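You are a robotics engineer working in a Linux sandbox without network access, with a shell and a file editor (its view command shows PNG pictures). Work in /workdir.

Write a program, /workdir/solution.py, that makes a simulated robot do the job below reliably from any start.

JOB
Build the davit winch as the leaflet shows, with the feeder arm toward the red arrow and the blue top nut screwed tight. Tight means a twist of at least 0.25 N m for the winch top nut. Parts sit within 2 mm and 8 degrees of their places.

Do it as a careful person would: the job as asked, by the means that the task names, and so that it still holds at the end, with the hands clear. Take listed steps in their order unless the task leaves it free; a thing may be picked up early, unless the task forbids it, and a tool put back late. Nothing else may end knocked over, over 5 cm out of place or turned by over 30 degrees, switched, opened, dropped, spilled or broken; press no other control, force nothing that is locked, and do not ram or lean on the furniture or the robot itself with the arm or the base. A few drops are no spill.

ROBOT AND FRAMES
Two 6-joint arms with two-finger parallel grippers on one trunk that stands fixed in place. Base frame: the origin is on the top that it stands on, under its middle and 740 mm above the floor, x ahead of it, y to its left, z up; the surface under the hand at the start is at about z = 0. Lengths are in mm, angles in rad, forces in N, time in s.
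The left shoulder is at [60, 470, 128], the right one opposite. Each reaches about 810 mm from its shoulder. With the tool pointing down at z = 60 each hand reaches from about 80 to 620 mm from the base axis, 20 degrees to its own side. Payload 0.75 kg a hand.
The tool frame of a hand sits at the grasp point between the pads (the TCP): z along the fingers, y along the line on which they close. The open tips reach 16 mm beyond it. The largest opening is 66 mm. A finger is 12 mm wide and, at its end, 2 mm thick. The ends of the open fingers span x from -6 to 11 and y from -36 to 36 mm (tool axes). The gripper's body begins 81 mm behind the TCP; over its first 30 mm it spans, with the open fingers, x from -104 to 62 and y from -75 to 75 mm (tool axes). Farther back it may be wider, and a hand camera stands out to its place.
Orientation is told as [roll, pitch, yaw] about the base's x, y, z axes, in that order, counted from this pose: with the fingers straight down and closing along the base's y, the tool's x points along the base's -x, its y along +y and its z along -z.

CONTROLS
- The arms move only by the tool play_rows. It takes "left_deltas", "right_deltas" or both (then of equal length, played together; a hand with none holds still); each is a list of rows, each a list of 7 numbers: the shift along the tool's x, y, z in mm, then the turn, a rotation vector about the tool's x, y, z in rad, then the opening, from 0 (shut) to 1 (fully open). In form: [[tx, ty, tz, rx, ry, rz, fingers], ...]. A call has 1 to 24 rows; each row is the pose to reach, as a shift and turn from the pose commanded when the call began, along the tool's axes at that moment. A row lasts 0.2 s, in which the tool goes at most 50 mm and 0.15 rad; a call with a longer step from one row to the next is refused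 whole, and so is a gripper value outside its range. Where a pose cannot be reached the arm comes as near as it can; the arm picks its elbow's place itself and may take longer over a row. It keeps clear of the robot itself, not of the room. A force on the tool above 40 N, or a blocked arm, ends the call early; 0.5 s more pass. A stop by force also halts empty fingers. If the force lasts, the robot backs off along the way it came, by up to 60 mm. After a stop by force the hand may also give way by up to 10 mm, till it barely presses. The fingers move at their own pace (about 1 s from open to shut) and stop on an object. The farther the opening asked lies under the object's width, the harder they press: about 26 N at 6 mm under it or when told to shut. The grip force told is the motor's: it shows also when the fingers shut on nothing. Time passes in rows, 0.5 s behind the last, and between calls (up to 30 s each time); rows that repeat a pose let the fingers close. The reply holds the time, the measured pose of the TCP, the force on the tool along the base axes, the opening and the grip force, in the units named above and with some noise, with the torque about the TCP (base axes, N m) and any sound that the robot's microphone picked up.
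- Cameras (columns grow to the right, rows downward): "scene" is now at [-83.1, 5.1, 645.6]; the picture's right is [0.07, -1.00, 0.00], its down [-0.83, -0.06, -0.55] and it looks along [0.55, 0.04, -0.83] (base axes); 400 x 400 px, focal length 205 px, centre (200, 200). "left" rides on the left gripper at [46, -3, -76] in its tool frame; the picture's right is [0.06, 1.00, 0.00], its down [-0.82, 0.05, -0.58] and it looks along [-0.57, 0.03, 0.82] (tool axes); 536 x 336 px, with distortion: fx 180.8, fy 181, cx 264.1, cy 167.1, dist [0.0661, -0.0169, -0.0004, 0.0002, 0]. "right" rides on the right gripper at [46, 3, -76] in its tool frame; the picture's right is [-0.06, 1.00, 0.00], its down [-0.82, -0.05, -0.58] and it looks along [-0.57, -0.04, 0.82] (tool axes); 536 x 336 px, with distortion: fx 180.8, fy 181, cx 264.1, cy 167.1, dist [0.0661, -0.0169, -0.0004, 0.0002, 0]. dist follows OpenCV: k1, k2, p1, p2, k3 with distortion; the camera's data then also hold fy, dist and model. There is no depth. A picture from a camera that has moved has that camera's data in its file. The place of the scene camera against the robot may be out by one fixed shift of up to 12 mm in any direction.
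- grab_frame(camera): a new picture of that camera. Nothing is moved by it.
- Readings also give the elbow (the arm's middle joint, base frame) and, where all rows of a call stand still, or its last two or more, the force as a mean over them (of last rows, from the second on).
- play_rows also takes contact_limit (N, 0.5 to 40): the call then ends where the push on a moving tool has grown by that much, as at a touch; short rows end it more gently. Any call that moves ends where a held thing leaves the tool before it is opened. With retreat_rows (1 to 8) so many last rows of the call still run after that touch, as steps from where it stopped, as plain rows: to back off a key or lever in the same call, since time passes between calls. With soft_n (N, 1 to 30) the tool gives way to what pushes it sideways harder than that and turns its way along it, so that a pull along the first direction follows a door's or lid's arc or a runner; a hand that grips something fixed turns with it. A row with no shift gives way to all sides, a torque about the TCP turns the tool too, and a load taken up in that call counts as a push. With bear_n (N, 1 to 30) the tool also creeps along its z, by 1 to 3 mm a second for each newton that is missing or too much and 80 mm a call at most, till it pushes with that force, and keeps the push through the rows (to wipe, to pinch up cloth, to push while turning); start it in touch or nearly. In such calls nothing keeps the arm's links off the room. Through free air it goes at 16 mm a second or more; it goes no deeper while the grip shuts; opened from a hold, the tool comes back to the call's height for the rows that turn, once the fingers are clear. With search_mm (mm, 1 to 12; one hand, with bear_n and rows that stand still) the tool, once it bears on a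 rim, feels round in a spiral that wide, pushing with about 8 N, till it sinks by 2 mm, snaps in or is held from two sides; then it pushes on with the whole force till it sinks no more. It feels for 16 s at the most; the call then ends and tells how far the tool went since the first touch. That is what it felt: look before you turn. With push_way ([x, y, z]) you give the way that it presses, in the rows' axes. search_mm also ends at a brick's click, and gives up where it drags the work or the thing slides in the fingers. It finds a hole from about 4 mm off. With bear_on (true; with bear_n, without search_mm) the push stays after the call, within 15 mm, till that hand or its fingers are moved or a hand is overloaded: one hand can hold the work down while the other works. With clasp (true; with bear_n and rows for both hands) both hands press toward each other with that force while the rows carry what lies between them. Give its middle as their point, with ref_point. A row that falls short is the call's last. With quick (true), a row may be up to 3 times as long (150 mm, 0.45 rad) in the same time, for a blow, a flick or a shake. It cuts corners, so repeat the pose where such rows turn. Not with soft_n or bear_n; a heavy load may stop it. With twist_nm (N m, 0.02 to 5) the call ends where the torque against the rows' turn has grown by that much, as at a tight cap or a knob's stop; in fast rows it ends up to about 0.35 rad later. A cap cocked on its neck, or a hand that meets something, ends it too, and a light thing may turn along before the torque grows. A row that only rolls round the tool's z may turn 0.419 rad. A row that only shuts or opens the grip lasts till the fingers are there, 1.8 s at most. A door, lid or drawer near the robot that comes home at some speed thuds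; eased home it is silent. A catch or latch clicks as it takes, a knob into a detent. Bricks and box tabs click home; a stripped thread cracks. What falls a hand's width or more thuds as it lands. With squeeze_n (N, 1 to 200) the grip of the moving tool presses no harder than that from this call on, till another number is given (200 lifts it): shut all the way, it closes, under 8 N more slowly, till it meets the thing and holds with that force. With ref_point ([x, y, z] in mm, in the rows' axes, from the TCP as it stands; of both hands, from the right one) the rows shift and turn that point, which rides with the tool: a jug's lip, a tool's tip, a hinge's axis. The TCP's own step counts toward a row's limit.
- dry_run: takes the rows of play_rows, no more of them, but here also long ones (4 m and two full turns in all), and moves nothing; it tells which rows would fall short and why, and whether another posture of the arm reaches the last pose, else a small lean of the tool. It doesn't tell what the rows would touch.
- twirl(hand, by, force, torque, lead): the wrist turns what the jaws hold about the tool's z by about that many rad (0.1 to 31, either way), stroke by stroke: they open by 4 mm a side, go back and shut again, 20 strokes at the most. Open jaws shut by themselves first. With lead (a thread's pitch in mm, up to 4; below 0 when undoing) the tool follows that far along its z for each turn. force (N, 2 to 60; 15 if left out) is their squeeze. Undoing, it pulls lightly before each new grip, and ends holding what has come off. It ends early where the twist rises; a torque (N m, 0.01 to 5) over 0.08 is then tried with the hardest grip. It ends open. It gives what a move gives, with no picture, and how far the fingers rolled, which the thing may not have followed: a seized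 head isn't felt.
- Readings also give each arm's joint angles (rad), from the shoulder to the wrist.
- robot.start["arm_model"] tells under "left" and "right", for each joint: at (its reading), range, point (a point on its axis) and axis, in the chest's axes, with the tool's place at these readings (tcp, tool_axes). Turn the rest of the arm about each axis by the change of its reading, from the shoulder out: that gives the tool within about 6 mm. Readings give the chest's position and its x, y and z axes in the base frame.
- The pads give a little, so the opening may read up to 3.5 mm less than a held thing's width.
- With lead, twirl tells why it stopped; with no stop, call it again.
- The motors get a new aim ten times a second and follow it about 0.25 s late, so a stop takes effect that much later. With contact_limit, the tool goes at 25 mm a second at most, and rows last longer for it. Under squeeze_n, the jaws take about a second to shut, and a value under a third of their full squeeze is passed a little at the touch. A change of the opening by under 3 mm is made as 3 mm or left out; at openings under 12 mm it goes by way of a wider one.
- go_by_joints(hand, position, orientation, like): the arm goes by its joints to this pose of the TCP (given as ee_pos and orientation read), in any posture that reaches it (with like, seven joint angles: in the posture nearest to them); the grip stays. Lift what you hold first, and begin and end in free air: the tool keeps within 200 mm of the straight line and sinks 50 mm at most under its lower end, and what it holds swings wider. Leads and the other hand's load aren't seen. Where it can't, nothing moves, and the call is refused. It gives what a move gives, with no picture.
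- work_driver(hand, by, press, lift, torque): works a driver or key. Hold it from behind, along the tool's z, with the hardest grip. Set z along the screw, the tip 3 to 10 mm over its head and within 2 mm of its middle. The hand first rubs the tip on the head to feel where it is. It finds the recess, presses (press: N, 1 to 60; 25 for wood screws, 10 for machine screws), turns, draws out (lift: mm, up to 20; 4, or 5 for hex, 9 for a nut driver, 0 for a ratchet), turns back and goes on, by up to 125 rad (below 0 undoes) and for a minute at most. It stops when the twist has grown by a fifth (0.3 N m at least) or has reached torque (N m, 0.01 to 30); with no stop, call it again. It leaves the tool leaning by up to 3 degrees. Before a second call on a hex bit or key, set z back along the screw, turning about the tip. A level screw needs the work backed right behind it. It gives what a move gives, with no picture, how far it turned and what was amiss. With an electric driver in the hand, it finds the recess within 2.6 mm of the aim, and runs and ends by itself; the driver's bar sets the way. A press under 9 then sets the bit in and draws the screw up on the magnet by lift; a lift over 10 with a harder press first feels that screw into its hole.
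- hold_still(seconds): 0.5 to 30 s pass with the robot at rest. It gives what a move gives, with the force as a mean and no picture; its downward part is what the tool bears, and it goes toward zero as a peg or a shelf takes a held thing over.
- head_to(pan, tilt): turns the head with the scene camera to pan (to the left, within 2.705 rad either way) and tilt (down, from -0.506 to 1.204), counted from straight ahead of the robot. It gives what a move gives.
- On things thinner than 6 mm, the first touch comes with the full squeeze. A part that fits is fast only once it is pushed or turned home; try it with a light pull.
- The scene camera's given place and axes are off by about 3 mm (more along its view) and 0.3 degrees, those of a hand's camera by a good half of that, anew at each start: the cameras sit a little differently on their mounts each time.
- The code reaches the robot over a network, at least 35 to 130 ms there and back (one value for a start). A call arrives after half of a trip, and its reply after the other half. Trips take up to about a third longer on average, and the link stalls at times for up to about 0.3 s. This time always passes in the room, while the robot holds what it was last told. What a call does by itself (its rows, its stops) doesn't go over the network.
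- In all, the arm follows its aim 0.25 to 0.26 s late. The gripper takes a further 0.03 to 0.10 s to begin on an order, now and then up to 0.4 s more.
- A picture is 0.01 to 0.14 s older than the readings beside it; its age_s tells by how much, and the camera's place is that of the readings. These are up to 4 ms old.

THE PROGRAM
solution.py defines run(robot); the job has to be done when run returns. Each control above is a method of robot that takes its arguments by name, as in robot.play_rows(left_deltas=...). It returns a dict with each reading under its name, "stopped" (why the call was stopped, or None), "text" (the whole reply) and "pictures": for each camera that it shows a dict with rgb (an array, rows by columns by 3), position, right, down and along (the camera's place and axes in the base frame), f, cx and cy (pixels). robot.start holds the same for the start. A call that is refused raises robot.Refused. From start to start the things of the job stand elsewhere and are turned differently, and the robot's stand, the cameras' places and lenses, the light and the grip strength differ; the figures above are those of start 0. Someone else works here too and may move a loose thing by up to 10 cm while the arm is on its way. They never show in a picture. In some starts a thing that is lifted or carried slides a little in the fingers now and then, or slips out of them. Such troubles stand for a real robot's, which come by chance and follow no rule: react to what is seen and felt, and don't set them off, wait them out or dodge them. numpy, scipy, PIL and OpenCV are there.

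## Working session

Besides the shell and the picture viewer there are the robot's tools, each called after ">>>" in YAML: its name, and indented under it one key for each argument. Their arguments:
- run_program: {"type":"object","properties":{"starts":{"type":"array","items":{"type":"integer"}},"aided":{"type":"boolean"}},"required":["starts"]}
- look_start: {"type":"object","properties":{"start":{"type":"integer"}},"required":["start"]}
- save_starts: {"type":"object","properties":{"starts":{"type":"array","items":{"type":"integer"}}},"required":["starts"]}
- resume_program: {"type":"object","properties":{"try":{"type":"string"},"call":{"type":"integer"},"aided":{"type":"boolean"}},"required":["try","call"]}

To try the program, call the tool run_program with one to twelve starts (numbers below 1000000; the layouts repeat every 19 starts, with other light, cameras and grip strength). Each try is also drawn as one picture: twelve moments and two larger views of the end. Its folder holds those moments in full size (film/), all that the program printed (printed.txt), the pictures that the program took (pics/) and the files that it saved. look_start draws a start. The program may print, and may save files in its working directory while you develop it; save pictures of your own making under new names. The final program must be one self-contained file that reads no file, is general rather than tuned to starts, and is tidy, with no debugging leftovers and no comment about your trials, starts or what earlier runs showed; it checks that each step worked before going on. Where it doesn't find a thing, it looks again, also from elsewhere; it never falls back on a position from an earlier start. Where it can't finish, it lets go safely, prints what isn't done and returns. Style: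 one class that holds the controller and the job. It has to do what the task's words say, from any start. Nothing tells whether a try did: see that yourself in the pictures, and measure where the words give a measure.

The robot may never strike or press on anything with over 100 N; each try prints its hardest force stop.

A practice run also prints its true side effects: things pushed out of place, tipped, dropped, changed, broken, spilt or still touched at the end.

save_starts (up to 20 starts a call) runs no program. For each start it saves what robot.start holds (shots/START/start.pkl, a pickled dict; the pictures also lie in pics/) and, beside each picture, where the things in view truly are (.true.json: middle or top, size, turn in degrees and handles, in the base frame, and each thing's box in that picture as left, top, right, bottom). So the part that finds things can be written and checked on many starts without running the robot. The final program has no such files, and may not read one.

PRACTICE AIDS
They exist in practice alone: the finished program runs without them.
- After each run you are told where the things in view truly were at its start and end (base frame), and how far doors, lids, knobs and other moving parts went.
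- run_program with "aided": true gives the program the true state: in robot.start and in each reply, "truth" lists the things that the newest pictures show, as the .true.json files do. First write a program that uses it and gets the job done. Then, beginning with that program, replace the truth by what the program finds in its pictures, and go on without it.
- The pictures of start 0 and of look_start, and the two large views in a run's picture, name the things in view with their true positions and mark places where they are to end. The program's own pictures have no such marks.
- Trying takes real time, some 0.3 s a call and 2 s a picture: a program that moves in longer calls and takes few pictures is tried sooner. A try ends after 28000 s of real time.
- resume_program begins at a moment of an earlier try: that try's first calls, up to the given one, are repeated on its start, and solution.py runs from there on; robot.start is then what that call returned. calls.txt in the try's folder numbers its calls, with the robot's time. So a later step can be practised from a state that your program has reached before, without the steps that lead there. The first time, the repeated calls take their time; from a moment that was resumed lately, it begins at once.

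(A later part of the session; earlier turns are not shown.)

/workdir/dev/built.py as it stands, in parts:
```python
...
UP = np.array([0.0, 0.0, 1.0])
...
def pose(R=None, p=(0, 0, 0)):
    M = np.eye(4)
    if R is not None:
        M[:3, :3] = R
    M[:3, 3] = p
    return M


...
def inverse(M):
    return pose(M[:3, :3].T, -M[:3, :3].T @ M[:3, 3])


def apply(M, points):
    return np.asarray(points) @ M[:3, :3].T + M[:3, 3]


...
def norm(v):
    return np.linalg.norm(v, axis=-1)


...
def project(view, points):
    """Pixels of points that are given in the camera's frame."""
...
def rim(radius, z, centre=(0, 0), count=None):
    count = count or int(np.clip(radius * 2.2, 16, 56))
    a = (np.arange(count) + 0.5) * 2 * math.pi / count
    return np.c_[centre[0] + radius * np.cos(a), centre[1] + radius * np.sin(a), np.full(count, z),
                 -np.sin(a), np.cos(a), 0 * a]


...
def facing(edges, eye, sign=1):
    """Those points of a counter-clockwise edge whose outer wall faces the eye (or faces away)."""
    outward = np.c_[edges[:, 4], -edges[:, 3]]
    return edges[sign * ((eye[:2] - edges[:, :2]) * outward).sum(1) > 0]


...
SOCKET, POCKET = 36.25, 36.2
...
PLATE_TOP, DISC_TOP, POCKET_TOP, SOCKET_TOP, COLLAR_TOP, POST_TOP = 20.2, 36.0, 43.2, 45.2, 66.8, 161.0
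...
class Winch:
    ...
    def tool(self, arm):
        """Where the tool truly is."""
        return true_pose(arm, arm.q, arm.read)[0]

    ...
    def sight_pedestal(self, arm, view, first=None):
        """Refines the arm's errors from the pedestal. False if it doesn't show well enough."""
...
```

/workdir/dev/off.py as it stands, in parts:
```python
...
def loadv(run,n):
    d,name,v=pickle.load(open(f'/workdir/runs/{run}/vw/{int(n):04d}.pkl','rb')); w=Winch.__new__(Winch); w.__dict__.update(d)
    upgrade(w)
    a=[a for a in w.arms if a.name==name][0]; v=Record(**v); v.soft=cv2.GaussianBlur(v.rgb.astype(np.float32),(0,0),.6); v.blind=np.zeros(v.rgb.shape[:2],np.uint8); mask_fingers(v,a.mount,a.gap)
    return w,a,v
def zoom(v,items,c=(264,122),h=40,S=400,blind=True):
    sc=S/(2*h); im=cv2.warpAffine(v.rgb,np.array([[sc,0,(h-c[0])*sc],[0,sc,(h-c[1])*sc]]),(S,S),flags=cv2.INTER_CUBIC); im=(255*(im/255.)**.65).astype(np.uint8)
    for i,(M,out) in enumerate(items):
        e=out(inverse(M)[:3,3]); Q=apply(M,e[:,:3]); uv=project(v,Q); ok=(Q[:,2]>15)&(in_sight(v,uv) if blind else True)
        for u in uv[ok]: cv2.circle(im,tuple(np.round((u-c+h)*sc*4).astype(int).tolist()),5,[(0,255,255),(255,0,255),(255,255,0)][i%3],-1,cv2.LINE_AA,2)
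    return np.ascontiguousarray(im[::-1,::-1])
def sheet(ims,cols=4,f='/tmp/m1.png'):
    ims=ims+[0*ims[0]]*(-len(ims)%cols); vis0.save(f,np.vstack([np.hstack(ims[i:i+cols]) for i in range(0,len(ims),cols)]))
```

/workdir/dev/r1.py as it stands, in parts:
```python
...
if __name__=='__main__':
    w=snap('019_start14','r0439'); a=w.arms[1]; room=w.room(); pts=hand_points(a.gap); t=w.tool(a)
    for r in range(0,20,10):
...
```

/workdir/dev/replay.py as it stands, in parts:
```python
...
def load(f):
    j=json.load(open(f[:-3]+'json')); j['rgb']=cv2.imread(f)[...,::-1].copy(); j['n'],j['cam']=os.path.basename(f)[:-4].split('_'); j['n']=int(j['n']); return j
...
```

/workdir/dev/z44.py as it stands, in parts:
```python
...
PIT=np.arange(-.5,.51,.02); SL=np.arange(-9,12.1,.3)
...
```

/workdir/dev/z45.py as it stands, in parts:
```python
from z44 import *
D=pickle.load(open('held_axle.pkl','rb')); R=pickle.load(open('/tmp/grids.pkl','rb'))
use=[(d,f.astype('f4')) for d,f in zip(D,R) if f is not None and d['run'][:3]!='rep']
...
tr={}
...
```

View /tmp/m1.png

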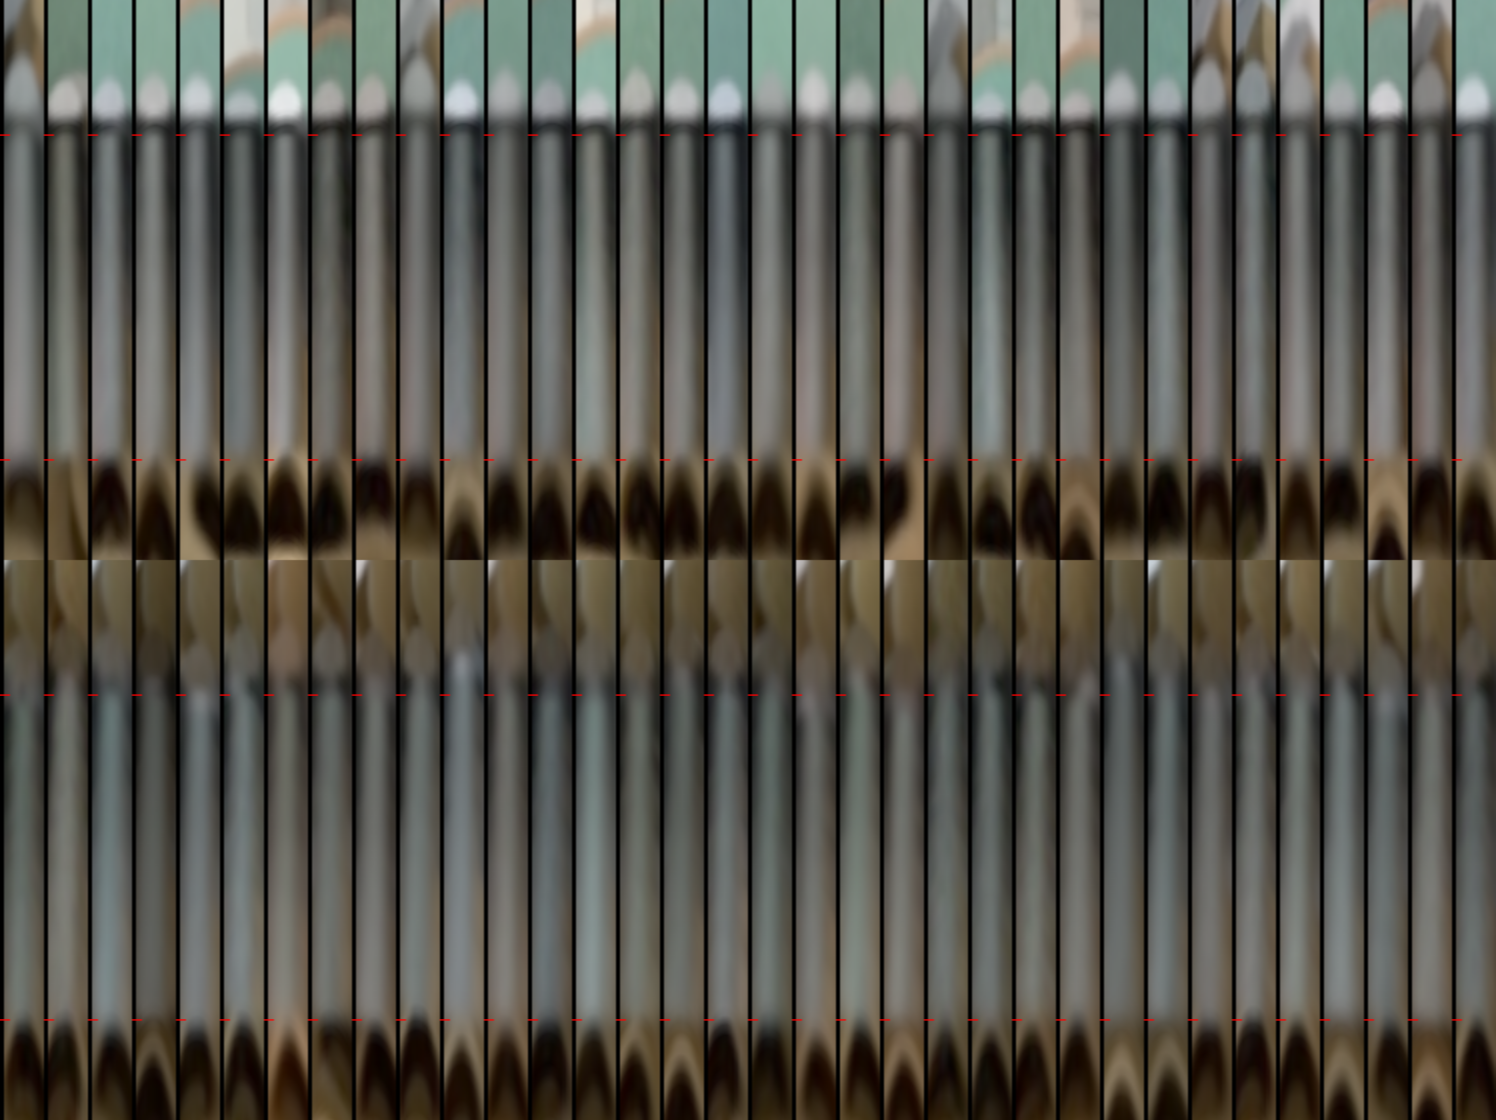

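```bash
cd /workdir/dev; cat > z48.py <<'E'
from z44 import *
import re
D=pickle.load(open('held_axle.pkl','rb')); tr=pickle.load(open('/tmp/tr.pkl','rb')); rows=[]
for g in sorted(tr):
    E=[d for d in D if d['g']==g]; p,s=tr[g]; d=E[0]
    w,a,v=loadv(d['run'],d['n']); t0=w.tool(a)@d['taken']; drift=(t0[:3,3]-a.held.place[:3,3]); h=w.tool(a)[:3,0]*(1,1,0); h/=norm(h); dr=(drift@h,drift@np.cross(UP,h))
    path=[]
    for e in E[2:]:
        w,a,v=loadv(e['run'],e['n']); M=w.tool(a)@d['taken']; soc=min([apply(w.pedestal,(k*SOCKET,0,0)) for k in(1,-1)],key=lambda q:norm(q[:2]-M[:2,3]))
        h=w.tool(a)[:3,0]*(1,1,0); h/=norm(h); o=M[:3,3]-soc; path.append('%4.1f %4.1f %4.1f'%(o@h,o@np.cross(UP,h),o[2]))
    print('%s%-4s%4d p%3.0f s%4.1f drift %4.1f %4.1f |'%(d['run'][:3],d['run'].split('start')[1],d['n'],p*100,s,*dr),' |'.join(path[-5:]))
E
python3 z48.py
```

```text
0190    126 p -4 s 0.3 drift  1.9  0.3 |  2.8 -0.7 54.6 | 2.5 -0.2 50.3 | 2.7  0.2 45.9 | 1.0  0.2 40.6 | 1.0  0.1 36.6
0190    154 p  4 s 0.6 drift  0.1  0.5 |  0.3 -0.3 54.8 | 1.8  0.3 47.6 |-0.3  0.2 39.4 |-0.2 -0.2 36.6
0191    117 p  0 s 1.2 drift  0.9  0.9 |  5.6 -3.6 44.8 | 2.4 -2.9 43.8 | 1.9 -9.2 42.2 | 3.4 -8.0 41.9 |11.3 -5.2 33.2
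0191    203 p  0 s 0.9 drift  0.2  0.0 |  1.1  0.8 54.8 | 1.7  0.2 49.6 | 1.5  0.4 45.4 | 0.2  0.0 41.3 |-0.4 -0.3 36.3
01911   105 p  2 s 1.2 drift  0.2  3.2 |  1.4 -0.1 52.9 | 4.0 -2.6 50.5 | 1.7 -0.9 48.7 |-0.5  0.2 39.7 |-0.2  0.4 36.9
01911   143 p  0 s 0.6 drift  1.2  0.1 |  1.1 -1.5 54.5 | 1.8 -0.3 46.5 | 0.1 -0.1 39.9 |-0.2  0.0 36.4
01914   124 p -2 s 0.3 drift  0.7  0.2 |  0.9  0.1 49.9 | 0.3 -1.2 46.1 |-0.7 -0.4 43.7 |-0.8 -0.1 35.7 |-0.7  0.2 35.8
01914   159 p  0 s 0.6 drift  1.9 -0.7 | -0.6  0.3 57.0 | 1.4 -0.1 48.3 | 1.0  0.0 40.6 | 0.9  0.1 36.8
0192    125 p -2 s 1.8 drift  0.5 -0.3 |  3.6 -1.9 50.0 | 3.4 -0.5 46.2 | 1.9 -1.2 44.2 |-1.8  0.5 34.2 |-1.2  0.4 34.2
0192    156 p  4 s 1.8 drift  0.6 -1.2 |  1.1  0.4 54.6 | 0.3 -1.2 49.6 |-0.0  0.6 47.7 |-0.1 -0.2 39.4 | 0.2 -0.4 36.1
0193    124 p  2 s 0.0 drift  1.0 -1.6 |  1.7  0.0 54.7 | 1.9  0.7 48.9 | 2.4  0.9 45.3 |-0.5  0.1 40.5 |-0.4  0.2 35.5
0193    152 p  2 s 0.0 drift -0.6 -0.3 |  0.4 -0.7 55.1 | 0.9  1.5 46.8 |-0.5 -0.2 41.1 |-0.1  0.0 36.5
0194    104 p  4 s 0.6 drift -0.7 -0.3 |  2.6 -0.0 54.7 | 2.6  0.2 51.8 | 3.0  0.2 45.9 | 0.1 -0.1 43.3 |-0.1 -0.0 37.5
0194    133 p -2 s 2.1 drift  1.2  1.2 |  4.6  0.7 48.6 | 5.3  0.1 45.8 | 0.7 -0.3 42.8 |-2.4 -0.1 37.0 | 1.2  0.3 35.8
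0195    114 p  0 s 0.6 drift  1.2  0.4 |  2.8  0.4 54.0 | 3.5  2.4 49.0 | 0.4  0.4 43.6 |-2.1 -0.2 34.9 |-1.6  0.4 35.1
0195    143 p  2 s-0.6 drift -3.0  0.4 |  0.8 -1.9 52.4 | 1.5  0.5 49.2 |-0.2 -0.1 48.6 | 0.3  0.1 38.7 |-0.3  0.1 37.2
0198    131 p  0 s 0.0 drift  0.8  0.6 |  3.9 -0.1 54.1 | 3.0  1.0 49.6 | 0.6  0.5 44.4 |-0.2  0.4 36.7 | 0.1  0.1 36.5
0198    160 p  2 s 0.9 drift  1.4 -0.4 |  1.0 -1.2 55.4 | 3.2  0.5 44.8 |-0.8  0.0 37.9 |-1.3 -0.2 36.0
02013   155 p  0 s 2.7 drift  0.5 -0.8 |  2.6  0.3 53.5 | 0.9  0.7 48.9 | 1.9 -0.3 45.4 | 0.4  0.4 40.9 |-0.2  0.2 34.2
02013   191 p  4 s 0.0 drift -1.1 -1.2 | -0.0 -0.3 54.4 |-0.6 -0.3 51.7 |-0.2  0.1 46.6 |-0.4 -0.3 42.0 |-0.2 -0.2 36.6
02015   123 p  4 s 1.5 drift -0.6 -0.4 | -0.5 -0.1 56.1 | 1.1  0.8 47.7 |-0.5 -0.0 41.5 |-1.1  0.3 35.8
02015   149 p -4 s 0.0 drift  0.5  0.4 |  0.4  0.6 56.4 | 2.0 -1.1 46.4 |-0.1  0.3 41.0 |-0.3 -0.2 35.9
02016   132 p  0 s-2.4 drift -0.4  0.8 | -0.5  0.4 55.0 |-0.7  0.5 50.6 |-1.8 -0.7 47.7 |-2.0 -0.1 44.5 |-3.0 -0.2 37.5
02016   160 p  0 s 1.2 drift  0.5 -1.4 |  1.3 -0.1 55.2 | 1.5  0.1 48.7 | 2.2 -0.4 44.7 | 0.1 -0.1 39.5 |-0.1 -0.3 36.0
02020   128 p  2 s 0.0 drift  1.0  0.8 |  0.1  0.3 54.8 |-0.4 -0.6 50.1 | 1.4 -0.4 46.2 |-0.5  0.3 39.3 |-0.9  0.1 35.8
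02020   158 p  2 s-0.9 drift -0.9  0.0 |  0.4  0.6 55.4 |-0.9  0.2 52.7 | 1.7  0.4 46.1 |-1.4 -0.0 41.2 |-1.0  0.1 36.9
02022   122 p  4 s-0.3 drift -0.3  0.4 |  0.3 -0.4 54.3 | 1.7 -0.6 47.4 |-1.6  0.3 41.1 |-1.3  0.3 36.0
02022   148 p  2 s 0.9 drift -0.3  0.2 |  0.6  0.1 55.5 | 1.4  0.3 47.7 | 0.0 -0.1 40.4 |-0.3  0.1 36.0
02025   121 p -4 s 0.6 drift  2.6  0.6 |  2.3 -1.1 54.2 | 0.1  2.3 49.8 | 1.3  1.5 45.4 | 1.0  0.3 39.5 |-0.5  0.0 35.2
02025   149 p  2 s 1.2 drift  0.5  0.4 | -1.0  1.4 55.4 |-0.8 -0.5 52.0 | 0.0 -0.1 48.5 |-0.1  0.0 38.1 | 0.1  0.0 35.5
0207    121 p  4 s 0.0 drift -0.3 -1.1 |  0.2  0.7 54.3 | 0.1 -0.4 50.7 |-0.4 -1.1 46.4 |-1.4  0.2 40.9 |-1.5  0.2 35.3
0207    149 p -4 s 1.2 drift  0.7 -0.8 |  0.1  0.3 56.7 | 2.4  0.3 48.1 | 0.6 -0.2 40.3 | 0.6  0.2 36.3
02121   120 p  2 s 0.6 drift  0.8 -0.6 |  1.5  0.3 54.4 | 1.0 -0.2 50.1 | 0.6 -0.6 46.3 |-0.3  0.1 40.9 | 0.1  0.3 35.6
02121   148 p  0 s 0.3 drift -0.9  0.3 |  0.4  1.4 53.7 | 0.3  0.6 49.0 | 1.1  0.4 44.9 |-0.1 -0.0 40.3 |-0.5 -0.2 36.7
02123   137 p -4 s 0.0 drift  1.8  0.2 |  0.5  0.3 52.8 |-0.2 -0.3 49.4 | 0.6 -0.4 46.0 |-1.9  0.1 42.9 |-1.1  0.0 35.4
02123   165 p  0 s 1.5 drift  1.2 -1.0 |  1.4  0.1 54.1 | 4.6  0.3 45.4 | 0.6 -0.3 39.7 | 1.2 -0.3 36.1
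02124   101 p -4 s 0.0 drift  2.6  0.9 |  0.9  0.9 49.0 | 1.2 -0.6 46.2 |-1.0 -0.9 44.3 |-0.7 -0.1 36.1 |-0.5  0.2 35.9
02124   132 p  4 s 0.3 drift  0.7  0.1 | -2.5 -0.7 54.4 |-2.1 -0.5 52.2 |-1.6 -0.2 44.5 |-2.8  0.0 38.2 |-2.8 -0.1 37.9
02126   111 p  4 s-0.9 drift -0.6 -0.8 | -0.1 -1.1 49.4 | 0.1 -1.3 46.9 |-1.2  0.2 43.6 |-2.0  0.3 35.9 |-1.9  0.5 35.7
02126   148 p  0 s-0.3 drift -0.9 -2.7 |  1.2 -1.4 56.3 | 0.7 -1.1 50.2 | 0.2 -0.8 46.6 |-0.4  0.1 40.7 |-0.7 -0.1 36.6
02127   128 p  2 s-1.5 drift -0.5  0.8 |  1.5  2.6 54.0 | 0.9  2.8 45.7 |-0.4  2.0 45.2 |-3.4 -0.3 36.2 |-2.4  0.4 36.3
02127   163 p  4 s 1.5 drift -1.0 -0.5 | -1.2 -0.9 56.3 | 1.7 -0.6 46.6 |-1.2 -0.2 43.4 |-2.2  0.0 35.7 |-2.1 -0.1 35.6
02128   132 p  2 s 0.6 drift  0.4 -0.4 |  0.8  0.3 56.2 | 0.1  0.2 49.4 | 0.2  0.3 47.4 |-0.7 -0.1 42.9 |-0.4  0.5 35.5
02128   160 p  2 s 0.9 drift -1.1 -0.8 |  0.4 -0.1 54.2 | 1.0  0.9 47.9 |-0.1  0.0 39.8 |-0.6  0.0 35.7
02130   103 p  2 s 0.6 drift -0.1 -1.7 |  1.1 -0.3 53.9 | 0.9 -1.2 50.5 | 0.7  0.5 45.5 |-0.3 -0.2 39.7 |-0.9  0.4 35.3
02130   131 p  0 s 0.6 drift -0.0  0.6 |  0.1 -0.3 56.0 | 1.1  0.9 48.6 | 0.1 -0.1 40.2 | 0.3 -0.5 36.2
02144   121 p  2 s 1.2 drift  0.3 -0.6 |  1.7 -0.9 53.9 | 1.5  0.6 47.5 | 0.1 -0.0 39.5 | 0.1  0.3 35.3
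02144   147 p  2 s 0.6 drift -0.3 -0.6 |  0.7 -0.5 49.0 | 0.3  0.4 47.8 |-1.3 -0.5 43.8 |-0.7  0.3 35.9 |-0.9 -0.1 35.8
030100  132 p  2 s 0.0 drift  0.5 -0.6 | -0.6  0.5 57.1 | 1.1 -0.4 51.1 | 0.8 -0.8 47.7 |-0.8  0.1 41.5 |-0.7  0.1 36.0
030100  160 p  2 s 1.2 drift  0.1 -1.8 |  1.1  0.1 55.1 | 1.6 -2.1 48.9 | 0.1  0.0 47.0 |-0.4  0.1 43.0 |-1.8 -0.3 37.1
030102  117 p  2 s 0.0 drift -0.4  0.8 |  1.2  0.3 53.5 | 0.5  0.8 49.2 | 0.2  1.0 44.3 |-0.7  0.3 40.0 |-1.1  0.3 35.4
030102  151 p -4 s-0.6 drift  0.0  1.3 | -0.1 -0.3 50.7 | 0.6 -0.3 45.7 |-1.1 -0.2 44.2 |-1.2 -0.2 36.7 |-1.2 -0.1 36.8
030103  140 p  4 s 0.3 drift -1.4 -0.1 |  0.4  0.5 53.4 |-0.1  1.3 50.6 | 1.7 -0.8 45.3 |-0.9 -0.1 40.7 |-0.7  0.1 35.3
030103  168 p  2 s 0.3 drift -1.7  0.3 | -2.5 -0.8 55.9 |-0.8 -0.5 50.5 |-0.3 -0.0 47.9 | 0.0  0.2 38.1 |-0.6 -0.2 36.5
030104  131 p  0 s 0.3 drift  0.4  0.4 |  1.4 -0.3 54.4 | 0.9  0.6 48.5 |-0.5  0.3 40.6 |-0.2  0.5 35.8
030104  157 p  4 s 0.9 drift  0.3  0.1 |  0.8  0.9 55.1 |-0.0 -0.0 51.1 | 0.9 -0.6 48.9 | 0.2 -0.2 39.6 |-0.5 -0.3 36.6
030108  131 p  0 s 0.6 drift  2.3  1.5 |  0.1  1.6 52.8 | 1.2 -0.1 51.5 | 1.6  2.4 44.7 |-0.4  0.4 39.8 |-0.3  0.5 36.1
030108  159 p  2 s 0.3 drift -0.8  0.0 | -0.0  0.5 52.2 | 0.1 -0.3 46.5 |-1.3 -0.0 44.2 |-1.7 -0.2 36.1 |-1.4 -0.3 36.4
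030109  124 p  2 s 1.8 drift  0.1 -0.3 |  1.4  0.1 54.9 | 1.3  1.2 47.7 | 0.0  0.3 38.5 | 0.1  0.2 34.7
030109  150 p  2 s 0.9 drift -0.1  0.1 |  0.7 -0.0 50.3 |-0.5  0.2 46.5 |-1.0  0.3 43.8 |-1.1  0.4 35.7 |-1.1  0.1 35.7
030110  125 p  2 s 0.0 drift -0.4 -0.8 |  0.9  0.4 52.7 |-0.0 -1.4 49.1 |-0.2 -0.0 46.2 |-0.8  0.3 41.0 |-0.5  0.1 35.6
030110  153 p  2 s 0.6 drift  0.2 -0.5 | -2.3  0.3 57.4 | 0.3 -0.5 49.8 | 1.1 -0.6 47.3 | 0.1 -0.1 37.5 |-0.0 -0.0 36.3
030111  127 p  0 s 3.3 drift  0.7  1.0 |  0.7 -0.2 55.6 | 2.3  0.0 48.6 | 0.3 -0.4 40.6 | 0.3 -0.5 33.5
030111  159 p  4 s 2.1 drift  1.2  0.8 |  0.4 -1.9 53.1 |-0.1  1.9 51.2 | 1.2  2.3 47.3 | 0.4  0.3 41.0 | 0.2 -0.2 35.8
045152  120 p  2 s 0.9 drift -1.7 -0.9 |  2.2 -0.5 55.1 |-0.4  1.2 50.8 | 0.7 -0.5 46.0 |-1.1 -0.1 41.7 |-1.0  0.4 34.5
045152  148 p  4 s 1.2 drift -0.8  0.4 | -2.3  0.2 58.2 | 0.1  0.5 47.3 |-0.2 -0.1 41.0 | 0.2 -0.1 36.4
045160  129 p  4 s-0.6 drift -0.3 -0.1 | -1.4 -0.3 54.7 | 0.5  0.0 49.7 |-0.2 -0.1 48.1 |-1.7 -0.0 41.7 |-2.0  0.2 35.7
045160  157 p  2 s 0.9 drift  0.2  0.5 |  0.5 -0.3 49.5 |-0.3  0.1 47.3 |-1.0  0.1 43.2 |-3.5  0.2 42.7 |-0.9 -0.2 34.6
```

```bash
cd /workdir/dev; ls /tmp/grids.pkl /tmp/tr.pkl || (python3 z44.py; python3 z45.py); cat > z49.py <<'E'
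from z44 import *
D=pickle.load(open('held_axle.pkl','rb')); R=pickle.load(open('/tmp/grids.pkl','rb')); tr=pickle.load(open('/tmp/tr.pkl','rb'))
G={}
for d,f in zip(D,R):
    if f is not None and d['k']<2: G.setdefault(d['g'],[]).append((d,f.astype('f4')))
#            near far band foot shaft face flank
for W in ([9,10,6,22,-24,-8,15,0,0],[10,8,0,22,-24,0,15,0,0],[10,8,0,22,-24,-8,15,0,0],[12,0,0,22,-24,0,15,0,0],[10,8,0,22,-24,0,0,0,0],[10,8,6,22,-24,0,15,0,0]):
  for lam in (0,1):
    W=np.array(W,'f4'); ms=[]; bad=[]
    for g,L in G.items():
        Q=sum(f@W for d,f in L)-lam*(abs(PIT[:,None])/.1+abs(SL[None])/3); i,j=np.unravel_index(Q.argmax(),Q.shape)
        if g not in tr: bad.append((L[0][0]['run'][-3:],round(PIT[i],2),round(SL[j],1))); continue
        ok=(abs(PIT[:,None]-tr[g][0])<.09)&(abs(SL[None]-tr[g][1])<1.6); m=Q[ok].max()-Q[~ok].max(); ms.append(m)
        if m<0: bad.append((L[0][0]['run'][:3]+L[0][0]['run'][9:],L[0][0]['n'],round(PIT[i],2),round(SL[j],1)))
    print(W[:7],lam,np.percentile(ms,[0,5,25,50]),str(bad).replace('np.float64',''))
E
python3 z49.py; cat > z50.py <<'E'
from z44 import *
D=pickle.load(open('held_axle.pkl','rb')); ims=[]
sel=[d for d in D if d['run']=='rep_044_start152' and d['k']>=3]+[d for d in D if d['run']=='rep_044_start160' and d['n'] in(184,186,189,203,205,209)]+[d for d in D if d['run']=='019_start1' and d['k'] in(5,6) and d['n']<150]+[d for d in D if d['run']=='030_start108' and d['level']<44]
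for d in sel[:15]:
    w,a,v=loadv(d['run'],d['n']); w.sight_pedestal(a,v); M=w.tool(a)@a.grip; soc=min([w.pedestal@pose(p=(k*SOCKET,0,SOCKET_TOP)) for k in(1,-1)],key=lambda q:norm((q-M)[:2,3]))
    S=inverse(v.camera)@soc; c=project(v,apply(S,np.array([[0,0,9.]])))[0]
    im=zoom(v,[(S,lambda eye:facing(rim(4.2,0),eye))],c,36,320,False); cv2.putText(im,d['run'][:3]+d['run'].split('start')[1]+' %d lvl %.1f'%(d['n'],d['level']),(4,16),0,.5,(255,255,0),1); ims.append(im)
sheet(ims,5)
E
python3 z50.py
```

```text
/tmp/grids.pkl
/tmp/tr.pkl
[  9.  10.   6.  22. -24.  -8.  15.] 0 [-1.93 -0.6   2.97  5.76] [('0192', 156, (-0.04), (0.0)), ('02025', 149, (-0.22), (-5.1)), ('030109', 150, (-0.24), (-5.7)), ('030111', 159, (-0.26), (-5.4)), ('045152', 148, (-0.18), (-4.2)), ('152', (-0.12), (4.5)), ('160', (-0.02), (1.5)), ('160', (0.04), (0.0))]
[  9.  10.   6.  22. -24.  -8.  15.] 1 [-0.68  1.4   5.37  7.9 ] [('0192', 156, (-0.04), (0.0)), ('152', (-0.12), (4.5)), ('160', (-0.02), (1.5)), ('160', (0.04), (0.0))]
[ 10.   8.   0.  22. -24.   0.  15.] 0 [-3.15 -0.73  2.15  3.92] [('0192', 156, (-0.06), (-0.3)), ('02123', 137, (0.5), (-4.2)), ('030109', 150, (-0.24), (-5.7)), ('030111', 159, (-0.06), (0.3)), ('045152', 148, (-0.16), (-3.3)), ('152', (-0.12), (4.2)), ('160', (-0.04), (1.5)), ('160', (0.02), (-0.3))]
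[ 10.   8.   0.  22. -24.   0.  15.] 1 [-0.73  0.82  3.94  5.75] [('0192', 156, (-0.06), (-0.3)), ('030111', 159, (-0.06), (0.3)), ('152', (-0.12), (4.2)), ('160', (-0.04), (1.5)), ('160', (0.02), (-0.3))]
[ 10.   8.   0.  22. -24.  -8.  15.] 0 [-1.13  0.31  2.39  4.11] [('0192', 156, (-0.04), (0.0)), ('030109', 150, (-0.24), (-5.7)), ('045152', 148, (-0.18), (-4.2)), ('152', (-0.12), (4.2)), ('160', (-0.04), (1.5)), ('160', (0.02), (-0.3))]
[ 10.   8.   0.  22. -24.  -8.  15.] 1 [-0.01  1.44  4.8   6.86] [('0192', 156, (-0.04), (0.0)), ('152', (-0.12), (4.2)), ('160', (-0.02), (1.5)), ('160', (0.02), (-0.3))]
[ 12.   0.   0.  22. -24.   0.  15.] 0 [-4.72 -2.08  1.21  3.14] [('0190', 154, (-0.08), (-1.5)), ('0191', 203, (-0.1), (-1.2)), ('0192', 156, (-0.06), (-0.3)), ('0198', 160, (-0.08), (-0.6)), ('02025', 149, (-0.08), (-0.6)), ('02124', 132, (-0.08), (-2.4)), ('02127', 163, (-0.14), (-1.8)), ('02128', 160, (-0.08), (-0.9)), ('02130', 131, (-0.12), (-2.1)), ('030100', 160, (-0.12), (-0.9)), ('030103', 168, (-0.1), (-2.1)), ('030104', 157, (-0.1), (-1.8)), ('030109', 150, (-0.12), (-1.8)), ('030111', 159, (-0.1), (-0.3)), ('045152', 148, (-0.08), (-1.2)), ('152', (-0.12), (4.5)), ('160', (-0.04), (1.5)), ('160', (0.02), (-0.3))]
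[ 12.   0.   0.  22. -24.   0.  15.] 1 [-4.22 -1.06  2.12  4.71] [('0190', 154, (-0.08), (-1.5)), ('0191', 203, (-0.08), (-0.9)), ('0192', 156, (-0.06), (-0.3)), ('0198', 160, (-0.08), (-0.6)), ('02124', 132, (-0.06), (-2.1)), ('02127', 163, (-0.08), (-0.6)), ('030100', 160, (-0.12), (-0.9)), ('030104', 157, (-0.08), (-1.5)), ('030109', 150, (-0.12), (-1.8)), ('030111', 159, (-0.1), (-0.3)), ('045152', 148, (-0.06), (-0.9)), ('152', (-0.12), (4.2)), ('160', (-0.04), (1.5)), ('160', (0.02), (-0.3))]
[ 10.   8.   0.  22. -24.   0.   0.] 0 [-9.66 -0.51  2.25  3.9 ] [('0192', 156, (-0.06), (-0.3)), ('02123', 137, (0.5), (-4.2)), ('02127', 128, (0.5), (-4.8)), ('030102', 117, (0.5), (-2.7)), ('030111', 159, (-0.06), (0.3)), ('045152', 148, (-0.16), (-3.3)), ('152', (-0.12), (4.2)), ('160', (-0.04), (1.5)), ('160', (0.02), (-0.3))]
[ 10.   8.   0.  22. -24.   0.   0.] 1 [-3.86  0.55  3.96  6.23] [('0192', 156, (-0.04), (0.0)), ('02123', 137, (0.5), (-4.2)), ('030111', 159, (-0.06), (0.3)), ('152', (-0.12), (4.2)), ('160', (-0.04), (1.5)), ('160', (0.02), (-0.3))]
[ 10.   8.   6.  22. -24.   0.  15.] 0 [-4.25 -1.17  2.79  5.79] [('0190', 154, (-0.08), (-1.5)), ('0192', 156, (-0.06), (-0.3)), ('02123', 137, (0.5), (-4.2)), ('030109', 150, (-0.24), (-5.7)), ('030111', 159, (-0.06), (0.3)), ('045152', 148, (-0.18), (-4.2)), ('152', (-0.12), (4.5)), ('160', (-0.02), (1.5)), ('160', (0.04), (0.0))]
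[ 10.   8.   6.  22. -24.   0.  15.] 1 [-1.6   0.66  4.33  7.26] [('0192', 156, (-0.06), (-0.3)), ('030111', 159, (-0.06), (0.3)), ('152', (-0.12), (4.5)), ('160', (-0.02), (1.5)), ('160', (0.04), (0.0))]
```

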